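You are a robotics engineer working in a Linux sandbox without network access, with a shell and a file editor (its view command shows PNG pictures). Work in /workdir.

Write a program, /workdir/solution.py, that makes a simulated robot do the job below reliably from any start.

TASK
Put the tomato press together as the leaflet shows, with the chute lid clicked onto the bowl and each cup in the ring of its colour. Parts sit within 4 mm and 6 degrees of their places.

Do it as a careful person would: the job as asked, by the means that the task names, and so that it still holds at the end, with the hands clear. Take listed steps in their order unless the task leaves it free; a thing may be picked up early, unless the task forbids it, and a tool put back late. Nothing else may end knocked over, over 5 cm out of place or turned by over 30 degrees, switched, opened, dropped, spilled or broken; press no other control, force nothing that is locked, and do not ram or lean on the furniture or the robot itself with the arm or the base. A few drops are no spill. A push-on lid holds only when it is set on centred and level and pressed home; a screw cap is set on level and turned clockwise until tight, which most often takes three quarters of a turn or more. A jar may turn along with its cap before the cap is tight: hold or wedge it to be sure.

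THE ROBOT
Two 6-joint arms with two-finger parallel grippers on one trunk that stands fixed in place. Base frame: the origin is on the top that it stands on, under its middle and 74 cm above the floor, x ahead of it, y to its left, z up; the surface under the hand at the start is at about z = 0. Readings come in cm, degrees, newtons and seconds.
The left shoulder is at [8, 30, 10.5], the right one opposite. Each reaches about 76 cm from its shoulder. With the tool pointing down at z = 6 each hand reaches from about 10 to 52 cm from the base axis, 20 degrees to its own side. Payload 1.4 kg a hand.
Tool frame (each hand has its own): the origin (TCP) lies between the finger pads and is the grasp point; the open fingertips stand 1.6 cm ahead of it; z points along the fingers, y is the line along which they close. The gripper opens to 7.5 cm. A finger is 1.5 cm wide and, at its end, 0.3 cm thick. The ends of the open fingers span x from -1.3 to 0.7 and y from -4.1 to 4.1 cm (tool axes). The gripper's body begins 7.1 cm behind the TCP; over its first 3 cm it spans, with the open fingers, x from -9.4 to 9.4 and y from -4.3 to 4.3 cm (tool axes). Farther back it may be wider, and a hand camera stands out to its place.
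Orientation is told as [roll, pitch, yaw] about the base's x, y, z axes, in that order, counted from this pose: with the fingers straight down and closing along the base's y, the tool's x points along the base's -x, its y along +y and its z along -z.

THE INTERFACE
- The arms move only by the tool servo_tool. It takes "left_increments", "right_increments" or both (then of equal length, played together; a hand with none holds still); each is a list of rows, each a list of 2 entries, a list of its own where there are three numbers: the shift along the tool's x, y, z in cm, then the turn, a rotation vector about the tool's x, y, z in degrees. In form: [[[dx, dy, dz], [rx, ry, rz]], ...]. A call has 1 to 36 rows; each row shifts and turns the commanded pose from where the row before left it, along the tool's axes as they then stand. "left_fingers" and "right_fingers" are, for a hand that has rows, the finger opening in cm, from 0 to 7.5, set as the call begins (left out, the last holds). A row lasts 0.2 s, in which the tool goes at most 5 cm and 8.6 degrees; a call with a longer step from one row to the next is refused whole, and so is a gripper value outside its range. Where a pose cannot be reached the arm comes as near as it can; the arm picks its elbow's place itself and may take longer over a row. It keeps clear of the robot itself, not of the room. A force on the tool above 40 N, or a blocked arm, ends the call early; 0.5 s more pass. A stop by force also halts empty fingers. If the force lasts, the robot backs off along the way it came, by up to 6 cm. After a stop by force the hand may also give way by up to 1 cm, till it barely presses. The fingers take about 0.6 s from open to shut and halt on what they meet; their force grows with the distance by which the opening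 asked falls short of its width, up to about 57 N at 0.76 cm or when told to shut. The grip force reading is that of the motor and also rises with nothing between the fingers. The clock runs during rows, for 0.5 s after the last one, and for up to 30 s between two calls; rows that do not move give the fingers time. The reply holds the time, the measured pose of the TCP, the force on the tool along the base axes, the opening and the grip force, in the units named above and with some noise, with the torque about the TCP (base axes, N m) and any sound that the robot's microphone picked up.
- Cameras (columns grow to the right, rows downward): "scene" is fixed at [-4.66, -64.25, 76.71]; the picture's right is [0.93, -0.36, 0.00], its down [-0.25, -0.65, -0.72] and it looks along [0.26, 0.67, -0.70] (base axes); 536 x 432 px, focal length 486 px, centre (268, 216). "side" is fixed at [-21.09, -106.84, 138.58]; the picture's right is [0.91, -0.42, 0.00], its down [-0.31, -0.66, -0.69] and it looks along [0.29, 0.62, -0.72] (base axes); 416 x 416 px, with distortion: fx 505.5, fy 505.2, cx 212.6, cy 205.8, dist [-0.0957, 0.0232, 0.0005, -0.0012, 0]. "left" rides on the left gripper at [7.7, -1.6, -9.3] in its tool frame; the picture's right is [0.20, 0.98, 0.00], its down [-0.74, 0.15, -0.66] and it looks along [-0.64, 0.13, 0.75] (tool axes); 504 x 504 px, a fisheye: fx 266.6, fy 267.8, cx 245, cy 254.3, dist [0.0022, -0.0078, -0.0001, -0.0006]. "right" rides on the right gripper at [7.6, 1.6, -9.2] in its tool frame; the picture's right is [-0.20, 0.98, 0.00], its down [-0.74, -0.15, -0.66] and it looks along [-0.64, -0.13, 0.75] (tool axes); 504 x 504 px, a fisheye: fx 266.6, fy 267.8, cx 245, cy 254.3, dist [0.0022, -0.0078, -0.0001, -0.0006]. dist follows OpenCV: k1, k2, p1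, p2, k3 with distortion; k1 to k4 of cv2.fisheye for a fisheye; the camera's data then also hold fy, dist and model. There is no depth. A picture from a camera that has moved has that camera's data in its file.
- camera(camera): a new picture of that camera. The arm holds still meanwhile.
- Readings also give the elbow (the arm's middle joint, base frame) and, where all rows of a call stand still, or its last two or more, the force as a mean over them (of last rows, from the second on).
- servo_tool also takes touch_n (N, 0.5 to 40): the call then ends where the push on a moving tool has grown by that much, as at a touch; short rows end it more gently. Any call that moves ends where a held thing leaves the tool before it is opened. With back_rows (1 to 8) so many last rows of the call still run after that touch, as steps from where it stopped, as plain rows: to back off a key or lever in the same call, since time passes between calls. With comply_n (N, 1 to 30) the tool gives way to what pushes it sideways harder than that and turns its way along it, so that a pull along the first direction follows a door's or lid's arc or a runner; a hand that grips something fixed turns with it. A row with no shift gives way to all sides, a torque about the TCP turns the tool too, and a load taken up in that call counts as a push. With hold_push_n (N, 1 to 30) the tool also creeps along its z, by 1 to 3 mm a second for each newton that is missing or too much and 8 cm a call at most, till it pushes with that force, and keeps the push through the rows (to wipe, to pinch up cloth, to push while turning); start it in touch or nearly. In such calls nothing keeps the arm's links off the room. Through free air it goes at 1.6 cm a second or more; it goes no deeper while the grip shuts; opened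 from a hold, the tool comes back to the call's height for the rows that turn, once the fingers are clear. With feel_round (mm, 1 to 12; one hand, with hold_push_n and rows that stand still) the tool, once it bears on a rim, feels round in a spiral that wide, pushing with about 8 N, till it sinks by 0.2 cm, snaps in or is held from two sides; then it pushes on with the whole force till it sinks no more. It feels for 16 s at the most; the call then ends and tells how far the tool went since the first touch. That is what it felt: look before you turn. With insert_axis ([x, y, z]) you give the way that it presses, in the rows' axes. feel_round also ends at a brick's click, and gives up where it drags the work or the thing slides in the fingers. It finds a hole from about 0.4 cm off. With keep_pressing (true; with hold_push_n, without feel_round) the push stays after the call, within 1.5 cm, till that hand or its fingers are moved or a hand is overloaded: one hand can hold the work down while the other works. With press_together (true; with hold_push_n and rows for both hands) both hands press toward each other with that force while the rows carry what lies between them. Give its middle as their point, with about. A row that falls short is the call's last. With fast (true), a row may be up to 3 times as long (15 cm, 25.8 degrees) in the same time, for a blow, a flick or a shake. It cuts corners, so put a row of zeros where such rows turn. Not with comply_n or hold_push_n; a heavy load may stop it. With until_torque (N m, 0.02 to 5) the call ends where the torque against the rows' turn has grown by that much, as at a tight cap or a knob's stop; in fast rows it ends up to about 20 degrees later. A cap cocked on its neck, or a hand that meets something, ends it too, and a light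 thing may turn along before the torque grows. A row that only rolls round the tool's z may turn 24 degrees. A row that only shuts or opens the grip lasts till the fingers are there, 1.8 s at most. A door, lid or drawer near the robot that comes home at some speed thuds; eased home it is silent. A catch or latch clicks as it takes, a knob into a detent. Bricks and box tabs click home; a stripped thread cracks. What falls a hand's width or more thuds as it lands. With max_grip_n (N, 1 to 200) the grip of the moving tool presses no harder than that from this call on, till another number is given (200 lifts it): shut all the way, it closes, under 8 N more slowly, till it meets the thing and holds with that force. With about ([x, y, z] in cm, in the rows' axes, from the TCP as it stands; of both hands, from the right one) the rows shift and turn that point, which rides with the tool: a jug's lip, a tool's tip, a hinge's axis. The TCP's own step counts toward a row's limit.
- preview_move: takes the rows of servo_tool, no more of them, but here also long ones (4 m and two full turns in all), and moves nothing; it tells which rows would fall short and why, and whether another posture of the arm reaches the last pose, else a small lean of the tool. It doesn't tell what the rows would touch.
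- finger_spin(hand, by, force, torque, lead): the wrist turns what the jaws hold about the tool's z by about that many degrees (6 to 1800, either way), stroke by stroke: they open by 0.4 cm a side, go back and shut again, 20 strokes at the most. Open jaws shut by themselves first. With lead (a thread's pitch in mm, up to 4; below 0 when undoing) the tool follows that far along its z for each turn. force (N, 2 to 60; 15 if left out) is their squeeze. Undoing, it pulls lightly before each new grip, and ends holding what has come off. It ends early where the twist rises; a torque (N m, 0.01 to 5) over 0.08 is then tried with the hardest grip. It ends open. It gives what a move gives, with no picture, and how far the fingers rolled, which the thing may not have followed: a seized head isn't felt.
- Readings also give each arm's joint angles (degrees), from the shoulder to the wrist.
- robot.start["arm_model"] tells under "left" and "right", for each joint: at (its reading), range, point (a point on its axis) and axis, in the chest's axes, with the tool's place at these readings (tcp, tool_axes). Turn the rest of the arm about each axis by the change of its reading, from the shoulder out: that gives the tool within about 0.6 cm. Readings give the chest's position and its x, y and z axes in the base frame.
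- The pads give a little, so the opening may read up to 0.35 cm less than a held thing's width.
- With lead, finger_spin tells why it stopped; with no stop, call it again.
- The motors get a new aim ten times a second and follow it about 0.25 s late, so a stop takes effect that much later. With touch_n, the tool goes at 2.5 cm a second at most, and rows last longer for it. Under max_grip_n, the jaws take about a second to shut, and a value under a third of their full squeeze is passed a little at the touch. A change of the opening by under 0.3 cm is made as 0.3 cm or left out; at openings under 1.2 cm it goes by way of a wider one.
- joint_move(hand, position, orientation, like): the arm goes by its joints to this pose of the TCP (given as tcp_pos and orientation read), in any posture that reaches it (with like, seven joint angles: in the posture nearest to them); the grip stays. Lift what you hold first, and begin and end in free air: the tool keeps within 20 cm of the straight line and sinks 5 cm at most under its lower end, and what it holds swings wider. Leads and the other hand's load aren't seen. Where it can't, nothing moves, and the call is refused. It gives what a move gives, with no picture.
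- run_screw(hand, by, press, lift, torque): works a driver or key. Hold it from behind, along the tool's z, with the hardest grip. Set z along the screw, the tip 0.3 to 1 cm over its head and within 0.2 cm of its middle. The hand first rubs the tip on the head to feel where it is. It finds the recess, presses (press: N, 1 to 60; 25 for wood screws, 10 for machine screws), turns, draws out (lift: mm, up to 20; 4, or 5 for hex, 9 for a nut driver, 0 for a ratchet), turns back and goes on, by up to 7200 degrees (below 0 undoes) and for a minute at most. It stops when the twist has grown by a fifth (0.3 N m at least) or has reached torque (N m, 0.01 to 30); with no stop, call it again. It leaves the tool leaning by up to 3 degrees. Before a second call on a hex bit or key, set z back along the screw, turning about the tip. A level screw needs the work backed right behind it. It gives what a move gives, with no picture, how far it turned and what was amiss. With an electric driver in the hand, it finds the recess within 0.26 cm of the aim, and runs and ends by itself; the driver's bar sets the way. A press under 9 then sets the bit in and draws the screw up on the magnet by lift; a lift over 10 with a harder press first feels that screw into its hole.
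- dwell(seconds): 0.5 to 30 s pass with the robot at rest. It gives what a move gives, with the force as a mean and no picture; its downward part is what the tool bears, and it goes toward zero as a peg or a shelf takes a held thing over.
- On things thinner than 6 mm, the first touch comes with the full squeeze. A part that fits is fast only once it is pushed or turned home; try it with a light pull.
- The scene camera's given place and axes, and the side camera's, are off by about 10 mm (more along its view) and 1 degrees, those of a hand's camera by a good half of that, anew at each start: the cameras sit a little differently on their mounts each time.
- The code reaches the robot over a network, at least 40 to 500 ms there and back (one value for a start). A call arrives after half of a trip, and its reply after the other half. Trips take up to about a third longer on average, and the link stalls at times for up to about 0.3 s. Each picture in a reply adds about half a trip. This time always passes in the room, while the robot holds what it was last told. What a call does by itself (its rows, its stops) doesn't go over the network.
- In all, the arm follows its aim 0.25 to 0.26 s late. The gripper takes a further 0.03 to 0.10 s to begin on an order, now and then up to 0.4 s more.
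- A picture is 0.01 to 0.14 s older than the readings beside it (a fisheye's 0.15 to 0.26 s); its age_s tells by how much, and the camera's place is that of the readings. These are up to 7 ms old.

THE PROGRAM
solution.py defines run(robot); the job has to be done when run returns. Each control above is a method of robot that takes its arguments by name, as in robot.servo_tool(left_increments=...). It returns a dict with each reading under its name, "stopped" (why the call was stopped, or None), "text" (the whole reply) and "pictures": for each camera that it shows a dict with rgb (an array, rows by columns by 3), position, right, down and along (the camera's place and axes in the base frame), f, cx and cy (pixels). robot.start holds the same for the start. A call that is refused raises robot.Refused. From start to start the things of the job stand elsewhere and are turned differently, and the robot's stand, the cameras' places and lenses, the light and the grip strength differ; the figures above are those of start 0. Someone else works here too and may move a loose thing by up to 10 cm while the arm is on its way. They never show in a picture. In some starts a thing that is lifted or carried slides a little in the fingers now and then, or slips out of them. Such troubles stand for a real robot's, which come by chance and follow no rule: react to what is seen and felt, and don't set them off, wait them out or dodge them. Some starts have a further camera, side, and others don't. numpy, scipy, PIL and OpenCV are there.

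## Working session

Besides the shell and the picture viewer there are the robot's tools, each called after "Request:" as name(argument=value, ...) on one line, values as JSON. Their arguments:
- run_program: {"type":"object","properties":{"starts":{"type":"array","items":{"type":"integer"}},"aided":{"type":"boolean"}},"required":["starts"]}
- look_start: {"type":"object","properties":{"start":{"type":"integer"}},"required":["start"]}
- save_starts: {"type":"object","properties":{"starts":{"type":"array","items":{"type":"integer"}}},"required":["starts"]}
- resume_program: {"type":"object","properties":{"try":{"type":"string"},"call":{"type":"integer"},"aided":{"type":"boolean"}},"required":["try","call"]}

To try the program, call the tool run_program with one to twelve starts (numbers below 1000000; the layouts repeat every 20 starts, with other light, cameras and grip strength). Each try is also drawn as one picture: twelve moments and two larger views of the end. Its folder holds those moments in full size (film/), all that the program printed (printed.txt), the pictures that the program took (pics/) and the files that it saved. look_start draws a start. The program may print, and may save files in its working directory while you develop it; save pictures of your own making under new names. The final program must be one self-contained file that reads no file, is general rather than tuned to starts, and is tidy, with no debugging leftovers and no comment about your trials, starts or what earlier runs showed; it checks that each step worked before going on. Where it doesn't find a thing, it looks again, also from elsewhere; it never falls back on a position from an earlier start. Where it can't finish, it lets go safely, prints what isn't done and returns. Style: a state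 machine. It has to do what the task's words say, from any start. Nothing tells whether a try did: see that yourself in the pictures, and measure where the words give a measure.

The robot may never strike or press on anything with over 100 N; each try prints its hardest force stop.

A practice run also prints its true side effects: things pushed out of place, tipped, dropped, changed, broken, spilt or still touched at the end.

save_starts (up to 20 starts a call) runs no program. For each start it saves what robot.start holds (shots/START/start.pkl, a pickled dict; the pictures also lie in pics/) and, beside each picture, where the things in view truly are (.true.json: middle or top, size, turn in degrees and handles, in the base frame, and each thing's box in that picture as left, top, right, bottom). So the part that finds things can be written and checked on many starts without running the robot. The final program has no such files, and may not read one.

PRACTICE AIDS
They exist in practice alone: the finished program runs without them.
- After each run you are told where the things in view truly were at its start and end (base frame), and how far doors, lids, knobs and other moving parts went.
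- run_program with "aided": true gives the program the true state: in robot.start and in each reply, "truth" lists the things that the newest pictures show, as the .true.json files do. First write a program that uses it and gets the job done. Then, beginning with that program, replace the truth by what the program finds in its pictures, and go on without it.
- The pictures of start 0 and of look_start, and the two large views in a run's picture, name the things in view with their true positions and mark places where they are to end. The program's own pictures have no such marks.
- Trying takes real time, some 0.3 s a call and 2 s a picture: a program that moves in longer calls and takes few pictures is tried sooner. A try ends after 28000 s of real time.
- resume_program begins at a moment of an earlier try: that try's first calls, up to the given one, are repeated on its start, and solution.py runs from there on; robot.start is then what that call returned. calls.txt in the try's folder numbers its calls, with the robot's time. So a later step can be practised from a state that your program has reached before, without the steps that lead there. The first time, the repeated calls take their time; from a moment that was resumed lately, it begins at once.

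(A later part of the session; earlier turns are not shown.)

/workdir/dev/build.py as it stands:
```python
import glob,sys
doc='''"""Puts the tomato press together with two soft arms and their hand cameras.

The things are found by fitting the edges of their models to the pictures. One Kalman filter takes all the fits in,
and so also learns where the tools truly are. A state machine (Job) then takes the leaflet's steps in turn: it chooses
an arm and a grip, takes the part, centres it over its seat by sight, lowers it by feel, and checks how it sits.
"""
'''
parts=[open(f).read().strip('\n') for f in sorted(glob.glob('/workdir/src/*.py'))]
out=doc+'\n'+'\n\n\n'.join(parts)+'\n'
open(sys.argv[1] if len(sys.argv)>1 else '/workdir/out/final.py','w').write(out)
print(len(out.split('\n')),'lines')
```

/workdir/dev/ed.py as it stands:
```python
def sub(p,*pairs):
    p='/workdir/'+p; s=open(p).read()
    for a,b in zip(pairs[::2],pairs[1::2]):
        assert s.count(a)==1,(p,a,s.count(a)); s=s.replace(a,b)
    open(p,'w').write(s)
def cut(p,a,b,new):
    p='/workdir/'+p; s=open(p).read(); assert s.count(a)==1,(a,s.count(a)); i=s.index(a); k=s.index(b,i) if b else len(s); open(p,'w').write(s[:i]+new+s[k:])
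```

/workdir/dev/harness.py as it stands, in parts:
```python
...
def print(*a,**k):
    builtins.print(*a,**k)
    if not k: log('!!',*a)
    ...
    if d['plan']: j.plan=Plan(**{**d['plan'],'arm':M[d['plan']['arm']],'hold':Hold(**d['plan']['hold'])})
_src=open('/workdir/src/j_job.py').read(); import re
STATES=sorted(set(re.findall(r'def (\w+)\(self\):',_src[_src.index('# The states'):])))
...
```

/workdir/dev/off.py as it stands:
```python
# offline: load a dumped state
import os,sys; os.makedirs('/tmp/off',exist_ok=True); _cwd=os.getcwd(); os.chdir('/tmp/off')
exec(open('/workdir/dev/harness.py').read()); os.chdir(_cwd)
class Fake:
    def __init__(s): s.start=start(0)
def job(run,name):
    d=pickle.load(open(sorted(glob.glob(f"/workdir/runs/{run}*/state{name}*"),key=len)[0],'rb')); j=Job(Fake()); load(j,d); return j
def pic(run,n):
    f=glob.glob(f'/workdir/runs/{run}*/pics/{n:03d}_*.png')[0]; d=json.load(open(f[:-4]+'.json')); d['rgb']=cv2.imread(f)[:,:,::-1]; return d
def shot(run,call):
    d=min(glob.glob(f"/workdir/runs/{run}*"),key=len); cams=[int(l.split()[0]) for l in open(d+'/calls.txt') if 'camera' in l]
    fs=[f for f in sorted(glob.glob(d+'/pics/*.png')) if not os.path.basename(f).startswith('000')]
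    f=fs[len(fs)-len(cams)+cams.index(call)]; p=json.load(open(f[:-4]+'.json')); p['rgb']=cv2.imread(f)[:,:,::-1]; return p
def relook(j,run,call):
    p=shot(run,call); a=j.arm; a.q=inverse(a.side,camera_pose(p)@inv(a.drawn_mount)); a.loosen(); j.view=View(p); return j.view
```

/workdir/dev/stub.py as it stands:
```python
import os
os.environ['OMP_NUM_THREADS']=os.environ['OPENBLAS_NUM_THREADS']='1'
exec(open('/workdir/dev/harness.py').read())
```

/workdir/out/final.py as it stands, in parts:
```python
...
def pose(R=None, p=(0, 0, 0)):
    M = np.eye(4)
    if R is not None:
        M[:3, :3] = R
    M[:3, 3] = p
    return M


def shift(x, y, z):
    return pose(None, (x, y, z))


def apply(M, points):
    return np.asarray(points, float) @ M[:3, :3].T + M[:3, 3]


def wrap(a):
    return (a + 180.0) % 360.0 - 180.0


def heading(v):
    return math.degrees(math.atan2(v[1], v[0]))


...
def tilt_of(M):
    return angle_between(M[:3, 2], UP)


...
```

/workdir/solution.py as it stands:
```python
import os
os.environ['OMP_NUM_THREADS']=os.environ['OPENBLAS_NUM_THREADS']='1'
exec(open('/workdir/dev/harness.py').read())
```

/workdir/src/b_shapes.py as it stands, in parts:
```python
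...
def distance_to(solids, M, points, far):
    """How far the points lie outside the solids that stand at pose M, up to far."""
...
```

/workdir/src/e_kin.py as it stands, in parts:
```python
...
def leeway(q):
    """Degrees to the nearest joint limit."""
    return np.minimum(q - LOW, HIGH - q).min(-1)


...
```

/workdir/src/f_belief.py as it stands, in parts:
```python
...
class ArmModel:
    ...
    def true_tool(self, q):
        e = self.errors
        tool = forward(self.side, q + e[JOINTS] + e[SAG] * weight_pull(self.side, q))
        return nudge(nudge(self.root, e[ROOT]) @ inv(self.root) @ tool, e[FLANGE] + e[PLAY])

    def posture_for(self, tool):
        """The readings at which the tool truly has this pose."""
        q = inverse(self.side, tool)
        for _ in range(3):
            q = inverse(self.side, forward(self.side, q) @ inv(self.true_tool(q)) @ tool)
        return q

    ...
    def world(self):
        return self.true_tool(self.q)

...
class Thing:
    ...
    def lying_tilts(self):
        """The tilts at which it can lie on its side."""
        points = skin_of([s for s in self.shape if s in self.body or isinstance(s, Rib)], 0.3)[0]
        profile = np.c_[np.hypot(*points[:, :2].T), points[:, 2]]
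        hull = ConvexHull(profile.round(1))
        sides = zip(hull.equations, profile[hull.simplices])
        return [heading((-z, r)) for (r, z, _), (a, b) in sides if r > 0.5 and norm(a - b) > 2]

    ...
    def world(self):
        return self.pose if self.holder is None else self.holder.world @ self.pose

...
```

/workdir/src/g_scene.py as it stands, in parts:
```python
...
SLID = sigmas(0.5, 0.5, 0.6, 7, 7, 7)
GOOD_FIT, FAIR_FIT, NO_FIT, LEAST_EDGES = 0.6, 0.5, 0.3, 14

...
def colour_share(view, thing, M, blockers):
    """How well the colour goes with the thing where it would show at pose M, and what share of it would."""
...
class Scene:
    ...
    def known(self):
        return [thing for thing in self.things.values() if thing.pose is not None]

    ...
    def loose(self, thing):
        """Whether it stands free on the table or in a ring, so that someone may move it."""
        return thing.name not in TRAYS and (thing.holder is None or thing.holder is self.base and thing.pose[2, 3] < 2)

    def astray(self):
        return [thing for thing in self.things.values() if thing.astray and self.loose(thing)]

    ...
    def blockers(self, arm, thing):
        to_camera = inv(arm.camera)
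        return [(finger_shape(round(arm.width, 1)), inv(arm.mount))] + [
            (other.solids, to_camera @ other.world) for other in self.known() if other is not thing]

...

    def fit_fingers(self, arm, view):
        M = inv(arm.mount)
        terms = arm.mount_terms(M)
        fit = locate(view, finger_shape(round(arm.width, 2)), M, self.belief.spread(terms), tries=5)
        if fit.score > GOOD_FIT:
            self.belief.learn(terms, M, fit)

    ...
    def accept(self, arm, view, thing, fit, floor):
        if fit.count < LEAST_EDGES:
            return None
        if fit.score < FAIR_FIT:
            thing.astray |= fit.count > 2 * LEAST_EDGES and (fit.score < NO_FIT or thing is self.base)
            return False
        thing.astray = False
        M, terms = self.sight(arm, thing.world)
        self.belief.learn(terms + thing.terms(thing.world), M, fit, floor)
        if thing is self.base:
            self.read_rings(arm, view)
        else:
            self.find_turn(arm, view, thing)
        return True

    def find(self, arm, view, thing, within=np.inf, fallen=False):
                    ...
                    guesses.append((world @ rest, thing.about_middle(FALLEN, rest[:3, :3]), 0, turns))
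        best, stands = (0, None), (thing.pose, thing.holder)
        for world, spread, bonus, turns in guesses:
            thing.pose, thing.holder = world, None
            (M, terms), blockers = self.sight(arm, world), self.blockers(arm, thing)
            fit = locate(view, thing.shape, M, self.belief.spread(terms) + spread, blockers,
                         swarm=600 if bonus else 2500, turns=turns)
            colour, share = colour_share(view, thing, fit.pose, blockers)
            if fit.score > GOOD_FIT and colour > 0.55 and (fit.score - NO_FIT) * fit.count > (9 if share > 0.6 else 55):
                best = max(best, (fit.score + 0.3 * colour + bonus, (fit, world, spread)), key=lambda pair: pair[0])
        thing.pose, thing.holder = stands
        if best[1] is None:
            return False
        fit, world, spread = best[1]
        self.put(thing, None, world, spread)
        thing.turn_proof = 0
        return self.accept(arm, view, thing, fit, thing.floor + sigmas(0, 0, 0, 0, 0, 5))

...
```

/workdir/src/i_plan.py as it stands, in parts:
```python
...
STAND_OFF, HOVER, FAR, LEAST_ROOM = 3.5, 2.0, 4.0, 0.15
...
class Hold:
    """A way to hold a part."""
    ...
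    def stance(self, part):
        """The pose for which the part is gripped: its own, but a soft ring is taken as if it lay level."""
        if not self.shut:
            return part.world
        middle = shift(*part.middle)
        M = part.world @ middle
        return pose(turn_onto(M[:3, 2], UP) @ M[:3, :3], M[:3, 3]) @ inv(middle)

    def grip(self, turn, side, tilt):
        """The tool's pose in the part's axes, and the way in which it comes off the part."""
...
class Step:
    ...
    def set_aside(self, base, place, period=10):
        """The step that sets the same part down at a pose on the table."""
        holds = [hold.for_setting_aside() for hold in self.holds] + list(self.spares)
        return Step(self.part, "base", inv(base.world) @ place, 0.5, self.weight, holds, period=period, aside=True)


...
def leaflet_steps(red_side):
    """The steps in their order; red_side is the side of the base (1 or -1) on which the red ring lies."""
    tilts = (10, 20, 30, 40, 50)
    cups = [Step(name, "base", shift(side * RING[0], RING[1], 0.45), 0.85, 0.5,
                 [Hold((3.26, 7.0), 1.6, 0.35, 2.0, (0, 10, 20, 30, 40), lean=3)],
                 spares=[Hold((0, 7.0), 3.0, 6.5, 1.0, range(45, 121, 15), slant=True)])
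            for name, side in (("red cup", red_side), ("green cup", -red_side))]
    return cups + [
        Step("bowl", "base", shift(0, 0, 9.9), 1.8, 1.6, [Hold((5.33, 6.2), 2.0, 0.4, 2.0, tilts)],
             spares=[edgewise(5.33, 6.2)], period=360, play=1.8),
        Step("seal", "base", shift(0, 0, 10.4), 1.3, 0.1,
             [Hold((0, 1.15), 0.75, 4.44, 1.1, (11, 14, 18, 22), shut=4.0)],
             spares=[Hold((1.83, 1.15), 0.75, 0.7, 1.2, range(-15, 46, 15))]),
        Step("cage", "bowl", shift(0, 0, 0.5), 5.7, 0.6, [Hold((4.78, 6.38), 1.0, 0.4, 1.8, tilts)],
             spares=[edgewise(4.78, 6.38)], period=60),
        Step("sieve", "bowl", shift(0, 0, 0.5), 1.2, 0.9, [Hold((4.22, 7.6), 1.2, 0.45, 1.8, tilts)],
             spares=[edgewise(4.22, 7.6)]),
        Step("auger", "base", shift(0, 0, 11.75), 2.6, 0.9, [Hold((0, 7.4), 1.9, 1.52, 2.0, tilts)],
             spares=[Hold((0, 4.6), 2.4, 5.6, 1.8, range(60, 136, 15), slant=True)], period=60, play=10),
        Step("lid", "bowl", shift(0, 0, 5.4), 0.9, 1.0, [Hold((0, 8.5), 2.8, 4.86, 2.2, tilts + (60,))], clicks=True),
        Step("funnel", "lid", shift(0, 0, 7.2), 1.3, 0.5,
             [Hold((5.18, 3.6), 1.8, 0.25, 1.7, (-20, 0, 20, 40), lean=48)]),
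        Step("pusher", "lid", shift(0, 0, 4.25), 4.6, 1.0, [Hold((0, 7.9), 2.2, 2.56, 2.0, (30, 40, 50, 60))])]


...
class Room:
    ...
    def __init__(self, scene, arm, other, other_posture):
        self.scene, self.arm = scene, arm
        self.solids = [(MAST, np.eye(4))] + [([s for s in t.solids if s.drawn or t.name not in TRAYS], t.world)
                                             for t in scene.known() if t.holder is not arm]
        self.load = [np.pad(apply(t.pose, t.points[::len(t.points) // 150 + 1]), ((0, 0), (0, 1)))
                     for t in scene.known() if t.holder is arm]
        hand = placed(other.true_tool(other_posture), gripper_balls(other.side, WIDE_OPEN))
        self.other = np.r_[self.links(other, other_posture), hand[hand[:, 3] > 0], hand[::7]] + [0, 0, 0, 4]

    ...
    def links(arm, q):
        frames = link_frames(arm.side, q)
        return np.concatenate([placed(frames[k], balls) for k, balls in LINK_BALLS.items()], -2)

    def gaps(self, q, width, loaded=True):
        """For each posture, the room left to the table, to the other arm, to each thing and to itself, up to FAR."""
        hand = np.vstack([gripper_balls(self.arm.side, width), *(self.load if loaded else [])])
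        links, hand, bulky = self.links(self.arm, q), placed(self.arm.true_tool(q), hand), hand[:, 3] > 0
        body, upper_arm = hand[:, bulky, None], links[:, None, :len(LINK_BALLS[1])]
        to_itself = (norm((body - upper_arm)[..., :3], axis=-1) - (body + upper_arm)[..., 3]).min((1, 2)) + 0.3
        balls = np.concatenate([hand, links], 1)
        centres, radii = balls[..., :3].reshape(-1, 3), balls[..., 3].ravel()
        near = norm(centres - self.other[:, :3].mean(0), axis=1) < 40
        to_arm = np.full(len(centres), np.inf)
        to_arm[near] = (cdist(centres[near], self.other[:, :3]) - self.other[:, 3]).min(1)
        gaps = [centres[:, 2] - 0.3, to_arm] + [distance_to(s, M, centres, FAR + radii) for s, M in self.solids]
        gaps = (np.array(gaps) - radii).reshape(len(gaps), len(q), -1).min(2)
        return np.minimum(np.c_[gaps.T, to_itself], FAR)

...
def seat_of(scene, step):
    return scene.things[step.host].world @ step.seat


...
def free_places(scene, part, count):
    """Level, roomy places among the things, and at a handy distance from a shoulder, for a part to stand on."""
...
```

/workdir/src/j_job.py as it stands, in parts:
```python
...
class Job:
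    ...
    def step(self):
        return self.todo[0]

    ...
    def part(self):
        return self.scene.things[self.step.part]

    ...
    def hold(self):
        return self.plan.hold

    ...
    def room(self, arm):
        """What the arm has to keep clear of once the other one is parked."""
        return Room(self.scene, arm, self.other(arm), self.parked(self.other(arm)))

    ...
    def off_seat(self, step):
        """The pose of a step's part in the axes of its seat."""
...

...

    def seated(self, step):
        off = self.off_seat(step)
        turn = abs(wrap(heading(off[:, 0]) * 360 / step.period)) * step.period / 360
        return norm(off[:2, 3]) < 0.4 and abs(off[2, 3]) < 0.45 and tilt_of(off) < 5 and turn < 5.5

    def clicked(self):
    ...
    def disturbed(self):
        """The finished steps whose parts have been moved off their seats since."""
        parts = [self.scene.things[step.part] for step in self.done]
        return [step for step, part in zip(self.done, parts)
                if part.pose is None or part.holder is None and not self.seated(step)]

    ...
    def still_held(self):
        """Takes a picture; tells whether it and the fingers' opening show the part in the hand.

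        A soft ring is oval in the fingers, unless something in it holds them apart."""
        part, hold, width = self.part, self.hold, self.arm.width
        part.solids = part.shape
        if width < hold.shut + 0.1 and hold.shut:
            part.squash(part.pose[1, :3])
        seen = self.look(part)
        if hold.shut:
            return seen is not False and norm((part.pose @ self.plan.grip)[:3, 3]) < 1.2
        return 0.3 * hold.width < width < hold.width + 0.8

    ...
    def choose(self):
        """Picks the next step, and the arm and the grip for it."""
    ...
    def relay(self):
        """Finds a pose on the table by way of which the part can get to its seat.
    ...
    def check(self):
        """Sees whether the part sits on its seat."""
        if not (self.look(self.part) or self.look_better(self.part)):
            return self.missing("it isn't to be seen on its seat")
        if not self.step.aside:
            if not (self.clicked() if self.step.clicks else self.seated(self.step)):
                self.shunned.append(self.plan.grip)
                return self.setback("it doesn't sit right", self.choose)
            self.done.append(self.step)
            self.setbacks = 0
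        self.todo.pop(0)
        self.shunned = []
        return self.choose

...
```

```bash
cd /workdir/dev && export OMP_NUM_THREADS=1 OPENBLAS_NUM_THREADS=1 && cat > t24.py <<'E'
from off import *
def tell(run,name):
    j=job(run,name); t=j.part; print(run,t.name,apply(t.world,t.middle).round(1),'z',t.world[2,3].round(2),'tilt',round(tilt_of(t.world)),'top->',round(heading(t.world[:,2])),'lowest',apply(t.world,t.points)[:,2].min().round(2), t.lying_tilts())
    for o in j.scene.known():
        if o.holder is None: print('   ',o.name,apply(o.world,o.middle).round(1),round(heading(o.world[:,0])),apply(o.world,o.points)[:,2].min().round(2))
    for arm in j.arms.values():
        R=j.room(arm); st=j.step.set_aside(j.scene.base,free_places(j.scene,t,1)[0])
        names=['table','arm','mast']+[k.name for k in j.scene.known()]+['self']
        for h in st.holds:
            for tilt in range(-120,136,15):
                g,aw=(np.array(v) for v in zip(*(h.grip(turn,1,tilt) for turn in TURNS)))
                backs=np.array([[shift(*away*d) for d in (0,h.depth,h.depth+STAND_OFF)] for away in aw])
                tools=h.stance(t)@backs@g[:,None]
                q=arm.posture_for(tools); reached=norm((arm.true_tool(q)-tools)[...,:3,3],axis=-1)<0.1
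                fine=np.where(reached,leeway(q),-1).min(1)>1
                if fine.any():
                    G=R.gaps(q[fine].reshape(-1,6),h.width+h.gape,loaded=False).reshape(fine.sum(),3,-1).min(1)
                    k=G.min(1).argmax()
                    print('  ',arm.name,h.lip,tilt,fine.sum(),TURNS[fine][k],{n:round(x,2) for n,x in zip(names,G[k]) if x<0.6})
    return j
if __name__=='__main__':
    tell('021_start0','307_choose'); tell('021_start3','342_choose')
E
python t24.py; grep -n "def pusher_shape" -A12 ../src/d_parts.py
```

```text
021_start0 pusher [25.6 39.5  2.4] z 2.11 tilt 85 top-> 43 lowest -0.01 [82.05652818940959, 114.77514056883193]
    base [33.3  8.4  7.7] -87 0.4
    pusher [25.6 39.5  2.4] 45 -0.01
    green tray [32.7 37.8  0.6] -178 -0.0
    white tray [ 33.1 -22.    0.6] 92 -0.0
   left (0, 7.9) 75 4 340 {'table': np.float64(0.21), 'pusher': np.float64(0.12)}
   left (0, 7.9) 90 9 340 {'table': np.float64(0.26), 'pusher': np.float64(-0.01)}
   left (0, 7.9) 105 8 350 {'table': np.float64(0.48), 'pusher': np.float64(-0.18)}
   left (0, 7.9) 120 2 40 {'table': np.float64(-0.53), 'pusher': np.float64(-0.06), 'green tray': np.float64(0.5)}
   left (0, 7.9) 135 1 60 {'table': np.float64(-1.95), 'green cup': np.float64(-0.23), 'bowl': np.float64(-2.6), 'lid': np.float64(-2.89), 'sieve': np.float64(-1.36), 'cage': np.float64(-2.15), 'pusher': np.float64(-0.11), 'auger': np.float64(0.29), 'green tray': np.float64(-1.93)}
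   right (0, 7.9) -120 3 260 {'table': np.float64(-2.37), 'green cup': np.float64(-3.95), 'red cup': np.float64(-1.44), 'base': np.float64(-2.74), 'bowl': np.float64(0.2), 'cage': np.float64(0.41), 'pusher': np.float64(0.18), 'green tray': np.float64(-1.13)}
   right (0, 7.9) -105 2 270 {'table': np.float64(-3.46), 'green cup': np.float64(-4.17), 'red cup': np.float64(-3.29), 'base': np.float64(-5.51), 'bowl': np.float64(-2.61), 'cage': np.float64(-0.43), 'pusher': np.float64(0.19), 'green tray': np.float64(-2.87)}
   right (0, 7.9) 135 5 50 {'table': np.float64(-0.73), 'pusher': np.float64(-0.11), 'green tray': np.float64(-0.07)}
021_start3 pusher [21.2 35.3  2.6] z 2.11 tilt 84 top-> -109 lowest 0.14 [82.05652818940959, 114.77514056883193]
    base [34.1 18.9  7.7] -86 0.38
    pusher [21.2 35.3  2.6] -95 0.14
    green tray [33.2 48.3  0.6] 92 -0.0
    white tray [ 37.2 -13.9   0.6] 96 -0.0
   left (0, 7.9) -30 1 330 {'table': np.float64(-15.48), 'mast': np.float64(-1.45), 'pusher': np.float64(0.41), 'green tray': np.float64(-0.12), 'white tray': np.float64(0.11)}
   left (0, 7.9) -15 1 340 {'table': np.float64(-9.45), 'pusher': np.float64(0.55), 'green tray': np.float64(0.11)}
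   left (0, 7.9) 0 3 10 {'table': np.float64(-5.72), 'base': np.float64(0.2), 'green tray': np.float64(0.49), 'white tray': np.float64(0.41), 'self': np.float64(-1.04)}
   right (0, 7.9) -45 10 140 {'table': np.float64(-0.33), 'green cup': np.float64(-1.74), 'bowl': np.float64(-0.35), 'lid': np.float64(-1.29), 'sieve': np.float64(0.01), 'cage': np.float64(-1.1), 'pusher': np.float64(0.28), 'green tray': np.float64(-0.03)}
   right (0, 7.9) -30 22 160 {'table': np.float64(-0.05), 'green cup': np.float64(0.16), 'pusher': np.float64(0.41), 'green tray': np.float64(-0.17)}
   right (0, 7.9) -15 23 130 {'table': np.float64(-0.79), 'green cup': np.float64(-1.58), 'red cup': np.float64(0.19), 'base': np.float64(0.46), 'pusher': np.float64(0.55), 'green tray': np.float64(0.18)}
   right (0, 7.9) 0 23 110 {'table': np.float64(-1.32), 'arm': np.float64(0.04), 'green cup': np.float64(-1.34), 'base': np.float64(-0.44), 'green tray': np.float64(-0.01)}
   right (0, 7.9) 15 17 110 {'table': np.float64(-2.01), 'arm': np.float64(-0.64), 'base': np.float64(-0.22), 'pusher': np.float64(0.55), 'green tray': np.float64(-0.14)}
   right (0, 7.9) 30 9 290 {'table': np.float64(-1.37), 'green cup': np.float64(-1.96), 'red cup': np.float64(-0.53), 'base': np.float64(-2.33), 'bowl': np.float64(-0.5), 'cage': np.float64(0.09), 'pusher': np.float64(0.41), 'green tray': np.float64(-0.04)}
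   right (0, 7.9) 45 5 100 {'table': np.float64(-3.19), 'arm': np.float64(-2.46), 'mast': np.float64(-1.12), 'pusher': np.float64(0.28), 'green tray': np.float64(-0.17)}
   right (0, 7.9) 60 2 260 {'table': np.float64(-3.92), 'green cup': np.float64(-2.65), 'red cup': np.float64(-4.14), 'base': np.float64(-4.09), 'pusher': np.float64(0.18), 'green tray': np.float64(-0.11), 'white tray': np.float64(-0.57)}
60:def pusher_shape():
61-    return [Lathe([(0, 0), (1.62, 0), (1.92, 0.3), (1.92, 4.59), (2.53, 4.59), (2.53, 4.99), (1.28, 4.99),
62-                   (1.28, 7.66), (1.04, 7.9), (0, 7.9)], soft=(1, 2, 7, 8))]
63-
64-
65-def tray_shape():
66-    outer, inner = rounded(15.5, 15.0, 1.6, 1), rounded(15.05, 14.55, 1.3, 1)
67-    rim = [prism([outer[k - 1], outer[k], inner[k], inner[k - 1]], (0.2, 1.2)) for k in range(len(outer))]
68-    return rim + [box((-14.6, 14.6), (-14.1, 14.1), (0, 0.3), drawn=False)]
69-
70-
71-@functools.lru_cache(64)
72-def finger_shape(width):
```

```bash
cd /workdir/dev && export OMP_NUM_THREADS=1 OPENBLAS_NUM_THREADS=1 && cat > e40.py <<'E'
from ed import *
sub('src/g_scene.py',
'GOOD_FIT, FAIR_FIT, NO_FIT, LEAST_EDGES = 0.6, 0.5, 0.3, 14',
'GOOD_FIT, FAIR_FIT, NO_FIT, LEAST_EDGES, GOOD_COLOUR = 0.6, 0.5, 0.3, 14, 0.55',
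'''        if fit.count < LEAST_EDGES:
            return None
        if fit.score < FAIR_FIT:
''','''        """Takes a fit in if it is good enough; edges alone aren't, for a thing that is astray."""
        if fit.count < LEAST_EDGES:
            return None
        if fit.score < FAIR_FIT or thing.astray and not self.colour_shows(arm, view, thing, fit.pose):
''',
'''    def fit_fingers(self, arm, view):''',
'''    def colour_shows(self, arm, view, thing, M):
        return colour_share(view, thing, M, self.blockers(arm, thing))[0] > GOOD_COLOUR

    def fit_fingers(self, arm, view):''',
'''            if fit.score > GOOD_FIT and colour > 0.55 and (fit.score - NO_FIT) * fit.count > (9 if share > 0.6 else 55):
''','''            enough = (fit.score - NO_FIT) * fit.count > (9 if share > 0.6 else 55)
            if enough and fit.score > GOOD_FIT and colour > GOOD_COLOUR:
''')
sub('src/j_job.py',
'''    def seated(self, step):
        off = self.off_seat(step)
        turn = abs(wrap(heading(off[:, 0]) * 360 / step.period)) * step.period / 360
        return norm(off[:2, 3]) < 0.4 and abs(off[2, 3]) < 0.45 and tilt_of(off) < 5 and turn < 5.5
''','''    def misfit(self, step):
        """How far a step's part is off its seat, as a share of what is allowed."""
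        off = self.off_seat(step)
        turn = abs(wrap(heading(off[:, 0]) * 360 / step.period)) * step.period / 360
        return max(norm(off[:2, 3]) / 0.4, abs(off[2, 3]) / 0.45, tilt_of(off) / 5, turn / 5.5)
''',
'''                if part.pose is None or part.holder is None and not self.seated(step)]''',
'''                if part.pose is None or self.scene.loose(part) and self.misfit(step) > 2]''',
'''else self.seated(self.step)):''','''else self.misfit(self.step) < 1):''',
'''            return seen is not False and norm((part.pose @ self.plan.grip)[:3, 3]) < 1.2
''','''            seen = seen is not False or self.scene.colour_shows(arm, self.view, part, inv(arm.mount) @ part.pose)
            return seen and norm((part.pose @ self.plan.grip)[:3, 3]) < 1.2
''',
'''        part, hold, width = self.part, self.hold, self.arm.width
        part.solids = part.shape
        if width < hold.shut + 0.1 and hold.shut:''','''        arm, part, hold = self.arm, self.part, self.hold
        part.solids = part.shape
        if arm.width < hold.shut + 0.1 and hold.shut:''',
'''        return 0.3 * hold.width < width < hold.width + 0.8''','''        return 0.3 * hold.width < arm.width < hold.width + 0.8''')
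sub('src/i_plan.py',
'''        self.other = np.r_[self.links(other, other_posture)''',
'''        self.floor = min([0.3] + [apply(t.world, t.points)[:, 2].min() for t in scene.known() if t.small])
        self.other = np.r_[self.links(other, other_posture)''',
'''        gaps = [centres[:, 2] - 0.3, to_arm] + [distance_to(s, M, centres, FAR + radii) for s, M in self.solids]
''','''        to_things = [distance_to(solids, M, centres, FAR + radii) for solids, M in self.solids]
        gaps = [centres[:, 2] - self.floor, to_arm] + to_things
''',
'''[Hold((0, 7.9), 2.2, 2.56, 2.0, (30, 40, 50, 60))])]''',
'''[Hold((0, 7.9), 2.2, 2.56, 2.0, (30, 40, 50, 60))],
             spares=[Hold((0, 4.3), 1.9, 3.84, 2.0, range(60, 136, 15), slant=True)])]''')
E
python e40.py; grep -n "seated" ../src/*.py *.py | head; cat harness.py | head -120
```

```text
e40.py:23:'''    def seated(self, step):
e40.py:33:'''                if part.pose is None or part.holder is None and not self.seated(step)]''',
e40.py:35:'''else self.seated(self.step)):''','''else self.misfit(self.step) < 1):''',
# dev harness: logs, overlays, state dumps, resume
import sys; sys.path.insert(0,'/workdir/dev')
for _f in ('/workdir/dev/lib.py',): exec(open(_f).read())
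from sv import NAMES,tpose
import builtins,traceback
cv2.setNumThreads(1)
CFG=json.load(open('/workdir/dev/cfg.json'))
TM={}; LOG=open('log.txt','w'); TILES=[]; ST={'calls':0,'looks':0,'state':'','truth':{},'reply':None}
def log(*a): builtins.print(*a,file=LOG,flush=True)
def print(*a,**k):
    builtins.print(*a,**k)
    if not k: log('!!',*a)
def f2(v): return ' '.join(f'{x:.2f}' for x in np.ravel(v))
class Proxy:
    def __init__(s,r): s._r=r; s.start=r.start; s.Refused=r.Refused
    def __getattr__(s,k):
        f=getattr(s._r,k)
        def g(**kw):
            ST['calls']+=1; t0=time.time(); r=f(**kw); TM[k]=TM.get(k,0)+time.time()-t0; TM['n'+k]=TM.get('n'+k,0)+1; TM['rows']=TM.get('rows',0)+sum(len(v) for a,v in kw.items() if 'incre' in a)
            if k!='camera': ST['reply']=r
            if r.get('truth'):
                T=r['truth']; T=T['things'] if isinstance(T,dict) else T
                ST['truth']={**{n:t for n,t in ST['truth'].items() if 'base' in n},**{t['name']:t for t in T}}
            odd=[l for l in r['text'].split('\n') if l and not l.startswith(('left_','right_','t:','chest','head','left joints allow','right joints allow','truth','taken'))]
            if odd and k!='camera': log('    ##',k,{a:b for a,b in kw.items() if 'incre' not in a and a not in('like','position','orientation')},' | '.join(odd)[:400])
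            return r
        return g
def wrapm(cls,name,after):
    f=getattr(cls,name)
    def g(s,*a,**k):
        r=f(s,*a,**k); after(s,r,*a,**k); return r
    g.__name__=name; setattr(cls,name,g)
def after_follow(s,r,postures,free=True,push=0,**k):
    e=(forward(s.side,s.q)-forward(s.side,postures[-1]))[:3,3]; R=ST['reply']
    log(f'    move#{ST["calls"]} {s.name[0]} n{len(postures)} err {f2(e)} dq {np.abs(s.q-postures[-1]).max():.1f} F {R[s.name+"_force"]} w {s.width}'+('' if free else f' push {push}'))
    builtins.print(json.dumps(dict(c=ST['calls'],arm=s.name,free=free,push=push,n=len(postures),causes=ST.pop('causes',None),short=(postures[-1]-s.q).tolist(),lag=(inverse(s.side,s.aim)-s.q).tolist(),est=s.lag.tolist(),q=s.q.tolist(),held=ST.get('held'),at=list(s.weight_at),F=R[s.name+'_force'],T=R[s.name+'_ft_torque'])),file=LAGS,flush=True)
wrapm(Arm,'follow',after_follow)
wrapm(Arm,'learn_lag',lambda s,r,causes,*a: ST.update(causes=causes.tolist())); LAGS=open('lags.jsonl','w')
wrapm(Scene,'put',lambda s,r,t,h,*a: ST.update(held=t.name if isinstance(h,Arm) else None if ST.get('held')==t.name else ST.get('held')))
wrapm(Arm,'set_fingers',lambda s,r,*a,**k: log(f'    fingers {a[0]:.2f} -> {s.width} {ST["reply"][s.name+"_grasp_force"]}'))
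_accept=Scene.accept; FITS=[]
def accept(s,arm,view,thing,f,floor):
    M=inv(arm.camera)@thing.world; r=_accept(s,arm,view,thing,f,floor)
    if r is not None: FITS.append((thing,r,f,gap(M,f.pose),s.blockers(arm,thing)))
    return r
Scene.accept=accept
wrapm(Scene,'find',lambda s,r,arm,view,thing,*a,**k: ST['state']!='survey' and log('    find',thing.name,k or '',r,f2(thing.world[:3,3])+f' tilt {tilt_of(thing.world):.0f}' if r else ''))
def after_look(j,r,watched=None,*a,**k):
    ST['looks']+=1; arm=j.arm
    log(f'  look{ST["looks"]}#{ST["calls"]} {arm.name[0]}',r,'; '.join(f"{t.name} {f.score:.2f}/{f.count:.0f} d{np.linalg.norm(g[:3]):.2f} a{np.linalg.norm(g[3:5]):.1f}"+('' if ok else ' MISS') for t,ok,f,g,b in FITS))
    if j.todo and j.plan and j.part.pose is not None:
        O=j.off_seat(j.step); off=f'off seat {f2(O[:3,3])} tilt {tilt_of(O):.1f} yaw {heading(O[:,0]):.1f}'
        if j.holding: log('     inhand',f2(gap(inv(j.plan.grip),j.part.pose)),'|',off)
        elif j.part.holder is not None: log('     '+off)
        T=ST['truth']; n=NAMES[j.part.name]
        if n in T and NAMES['base'] in T:
            t=T[n]; B=tpose('base',T[NAMES['base']]); E=inv(j.scene.base.world)@j.part.world; log('     truth',f2(apply(inv(B),t['centre'])),t['foot_top_z'],'tilt',t['tilt'],'yaw',round(wrap(t['yaw']-T[NAMES['base']]['yaw']),1),'| est',f2(apply(E,[0,-.45*(j.part.name=='bowl'),t['size'][2]/2])),f'yaw {heading(E[:,0]):.0f}')
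    im=np.ascontiguousarray(cv2.resize((255*(j.view.rgb[:,:,::-1]/255.)**.75).astype(np.uint8),None,fx=2,fy=2,interpolation=cv2.INTER_CUBIC))
    for t,ok,f,g,b in FITS:
        for u in Outline(j.view,t.solids,f.pose,b,300).pixels: cv2.circle(im,tuple(np.rint((2*u+.5)*8).astype(int)),8,((255,0,255) if t is watched else (0,255,255)) if ok else (0,0,255),-1,cv2.LINE_AA,3)
    cv2.putText(im,f'{ST["looks"]} {j.step.part if j.todo else ""} {ST["state"]}',(5,25),0,.8,(0,255,255),2)
    cv2.imwrite(f'look{ST["looks"]:03d}.jpg',im,[1,85]); FITS.clear()
wrapm(Job,'look',after_look)
def dump(j):
    b=j.scene.belief; nm=lambda h:None if h is None else h.name
    return dict(cov=b.cov,rows={m.name:r for m,r in b.rows.items()},calls=ST['calls'],looks=ST['looks'],red=j.scene.red_side,
        steps={k:[(s.part,s.seat,s.period) if s.aside else s.part for s in getattr(j,k)] for k in('todo','done')},
        arms={n:{k:v for k,v in vars(a).items() if k not in('robot','belief')} for n,a in j.arms.items()},arm=j.arm.name,
        things={n:(t.pose,nm(t.holder),t.turn_proof,[s.frame for s in t.solids],t.astray) for n,t in j.scene.things.items()},
        job={k:v for k,v in vars(j).items() if k not in('robot','scene','arms','arm','view','plan','todo','done','undone')},view=j.view and j.view.lens,
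        plan=j.plan and {**vars(j.plan),'arm':j.plan.arm.name,'hold':vars(j.plan.hold)},state=ST['state'])
def load(j,d):
    b=j.scene.belief; M={**j.arms,**j.scene.things,None:None}
    b.cov=d['cov']; b.rows={M[n]:r for n,r in d['rows'].items()}; ST['calls']=d['calls']; ST['looks']=d['looks']; j.scene.red_side=d['red']
    for n,a in d['arms'].items(): vars(j.arms[n]).update(a)
    for n,(p,h,tp,fr,*ast) in d['things'].items():
        t=M[n]; t.pose,t.holder,t.turn_proof=p,M[h],tp; t.astray=bool(ast and ast[0])
    S={s.part:s for s in leaflet_steps(math.copysign(1,d['red']))}
    for k,v in d['steps'].items(): setattr(j,k,[S[s] if isinstance(s,str) else S[s[0]].set_aside(j.scene.base,j.scene.base.world@s[1],s[2]) for s in v])
    vars(j).update(d['job']); j.arm=M[d['arm']]
    if d['view'] is not None: j.view=View({**d['view'],'rgb':cv2.imdecode(d['view']['rgb'],1) if d['view']['rgb'].ndim<3 else d['view']['rgb']})
    if d['plan']: j.plan=Plan(**{**d['plan'],'arm':M[d['plan']['arm']],'hold':Hold(**d['plan']['hold'])})
_src=open('/workdir/src/j_job.py').read(); import re
STATES=sorted(set(re.findall(r'def (\w+)\(self\):',_src[_src.index('# The states'):])))
def wraps(n):
    f=getattr(Job,n)
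    def g(j):
        ST['state']=n; d=dump(j)
        if d['view'] is not None: d['view']={**d['view'],'rgb':cv2.imencode('.jpg',j.view.rgb,[1,97 if n in('seek','lost') else 30])[1]}
        pickle.dump(d,open(f'state{ST["calls"]:03d}_{n}.pkl','wb'))
        log(f'{n} #{ST["calls"]}',(j.step.part+' aside'*j.step.aside) if j.todo else '',f'{time.time()-T0:.0f}s')
        if n=='choose' and j.todo and j.step.part==CFG.get('until'): return None
        r=f(j)
        if n=='begin': FITS.clear(); log('  missing',[t.name for t in j.scene.things.values() if t.pose is None],'red',round(j.scene.red_side))
        if n in('choose','reach','carry') and j.plan: p=j.plan; log(f'  plan {p.arm.name} tilt {tilt_of(p.grip@pose(TOOL_DOWN)):.0f} drop {p.drop} cost {p.cost:.1f}')
        return r
    g.__name__=n; setattr(Job,n,g)
for _n in STATES: wraps(_n)
T0=time.time()
if CFG.get('extra'): exec(open(CFG['extra']).read())
def run(robot):
    global T0; T0=time.time()
    r=Proxy(robot)
    try:
        if CFG.get('resume'):
            d=pickle.load(open(CFG['resume'],'rb')); r.start=start(0); j=Job(r); load(j,d); j.run(getattr(j,d['state']))
        else:
            j=Job(r); j.run(j.rise)
    except Exception: log('!! CRASH',traceback.format_exc()); raise
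    log('end',f'{time.time()-T0:.0f}s',{k:round(v) for k,v in TM.items()},'cpu',round(time.process_time()))
```

```bash
cd /workdir/dev && export OMP_NUM_THREADS=1 OPENBLAS_NUM_THREADS=1 && cat > t25.py <<'E'
from off import *
def tell(run,name):
    j=job(run,name); t0=time.time(); r=j.choose()
    if r.__name__=='relay': r=j.relay()
    print(run,r.__name__,j.plan and (j.plan.arm.name,j.plan.hold.lip,round(tilt_of(j.plan.grip@pose(TOOL_DOWN))),j.plan.drop,round(j.plan.cost,1)),j.step.aside and (seat_of(j.scene,j.step)[:3,3].round(1),round(tilt_of(seat_of(j.scene,j.step)))),round(time.time()-t0))
tell('021_start12','142_choose'); tell('021_start0','307_choose'); tell('021_start3','342_choose')
E
python t25.py; cat t20.py
```

```text
green cup: no grip takes it from where it is to its seat
021_start12 give_up None False 5
pusher: no grip takes it from where it is to its seat
021_start0 reach ('left', (0, 4.3), 90, np.float64(0.3), np.float64(9.3)) (array([38.4, -9.8,  2.1]), 82) 27
pusher: no grip takes it from where it is to its seat
021_start3 give_up None False 44
# offline coverage of lying parts
from t13 import *
from multiprocessing import Pool
def one(a):
    name,seed=a; rng=np.random.default_rng(seed); s=int(rng.integers(20)); j=setup(s); S=j.scene; t0=time.time()
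    while j.step.part!=name:
        S.put(j.part,None,seat_of(S,j.step),STANDING); j.todo.pop(0)
    t=j.part
    if t.pose is None: return None
    p0=t.world[:2,3]
    for k in range(200):
        tilt=t.lying_tilts()[-1 if name in('auger','lid') else 0]+0*rng.random()
        W=pose(rot_z(rng.uniform(0,360)),[*(p0+rng.normal(size=2)*6),.3])@t.resting(rot_y(tilt)@rot_z(rng.uniform(0,360)))
        P=apply(W,t.points)
        if all(distance_to([x for x in o.solids if x.drawn],o.world,P,3).min()>0 for o in S.known() if o is not t) and P[:,0].min()>10: break
    S.put(t,None,W,STANDING); c=apply(W,t.middle); line=f'{name} s{s} at {c[0]:.0f},{c[1]:.0f} tilt {tilt:.0f} top-> {heading(W[:,2]):.0f}:'
    for hop in range(4):
        p=j.cheapest(j.step)
        if p is None:
            if j.relay().__name__!='reach': return line+f' FAIL {time.time()-t0:.0f}s'
            p=j.plan
        st=j.step; line+=f" {p.arm.name[0]}{tilt_of(p.grip@pose(TOOL_DOWN)):.0f}h{st.holds.index(p.hold)}{'L' if tilt_of(st.seat)>30 else 'T' if tilt_of(st.seat)>5 else 'A' if st.aside else 'S'} c{p.cost:.0f}"
        if not st.aside: break
        E=seat_of(S,st)@pose(rot_z(p.turn)); S.put(t,None,E if tilt_of(E)>30 else pose(turn_onto(E[:3,2],UP)@E[:3,:3],[*E[:2,3],.3]),STANDING); j.todo.pop(0)
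    return line+f' {time.time()-t0:.0f}s'
if __name__=='__main__':
    for r in Pool(2).imap(one,[(n.replace('_',' '),k) for n in sys.argv[2:] for k in range(int(sys.argv[1]))]):
        if r: print(r,flush=True)
```

```bash
cd /workdir && echo '{}' > dev/cfg.json && cp dev/stub.py solution.py && python dev/build.py out/final.py && awk 'length>120' out/final.py; wc -l out/final.py
```

```text
2171 lines
2170 out/final.py
```

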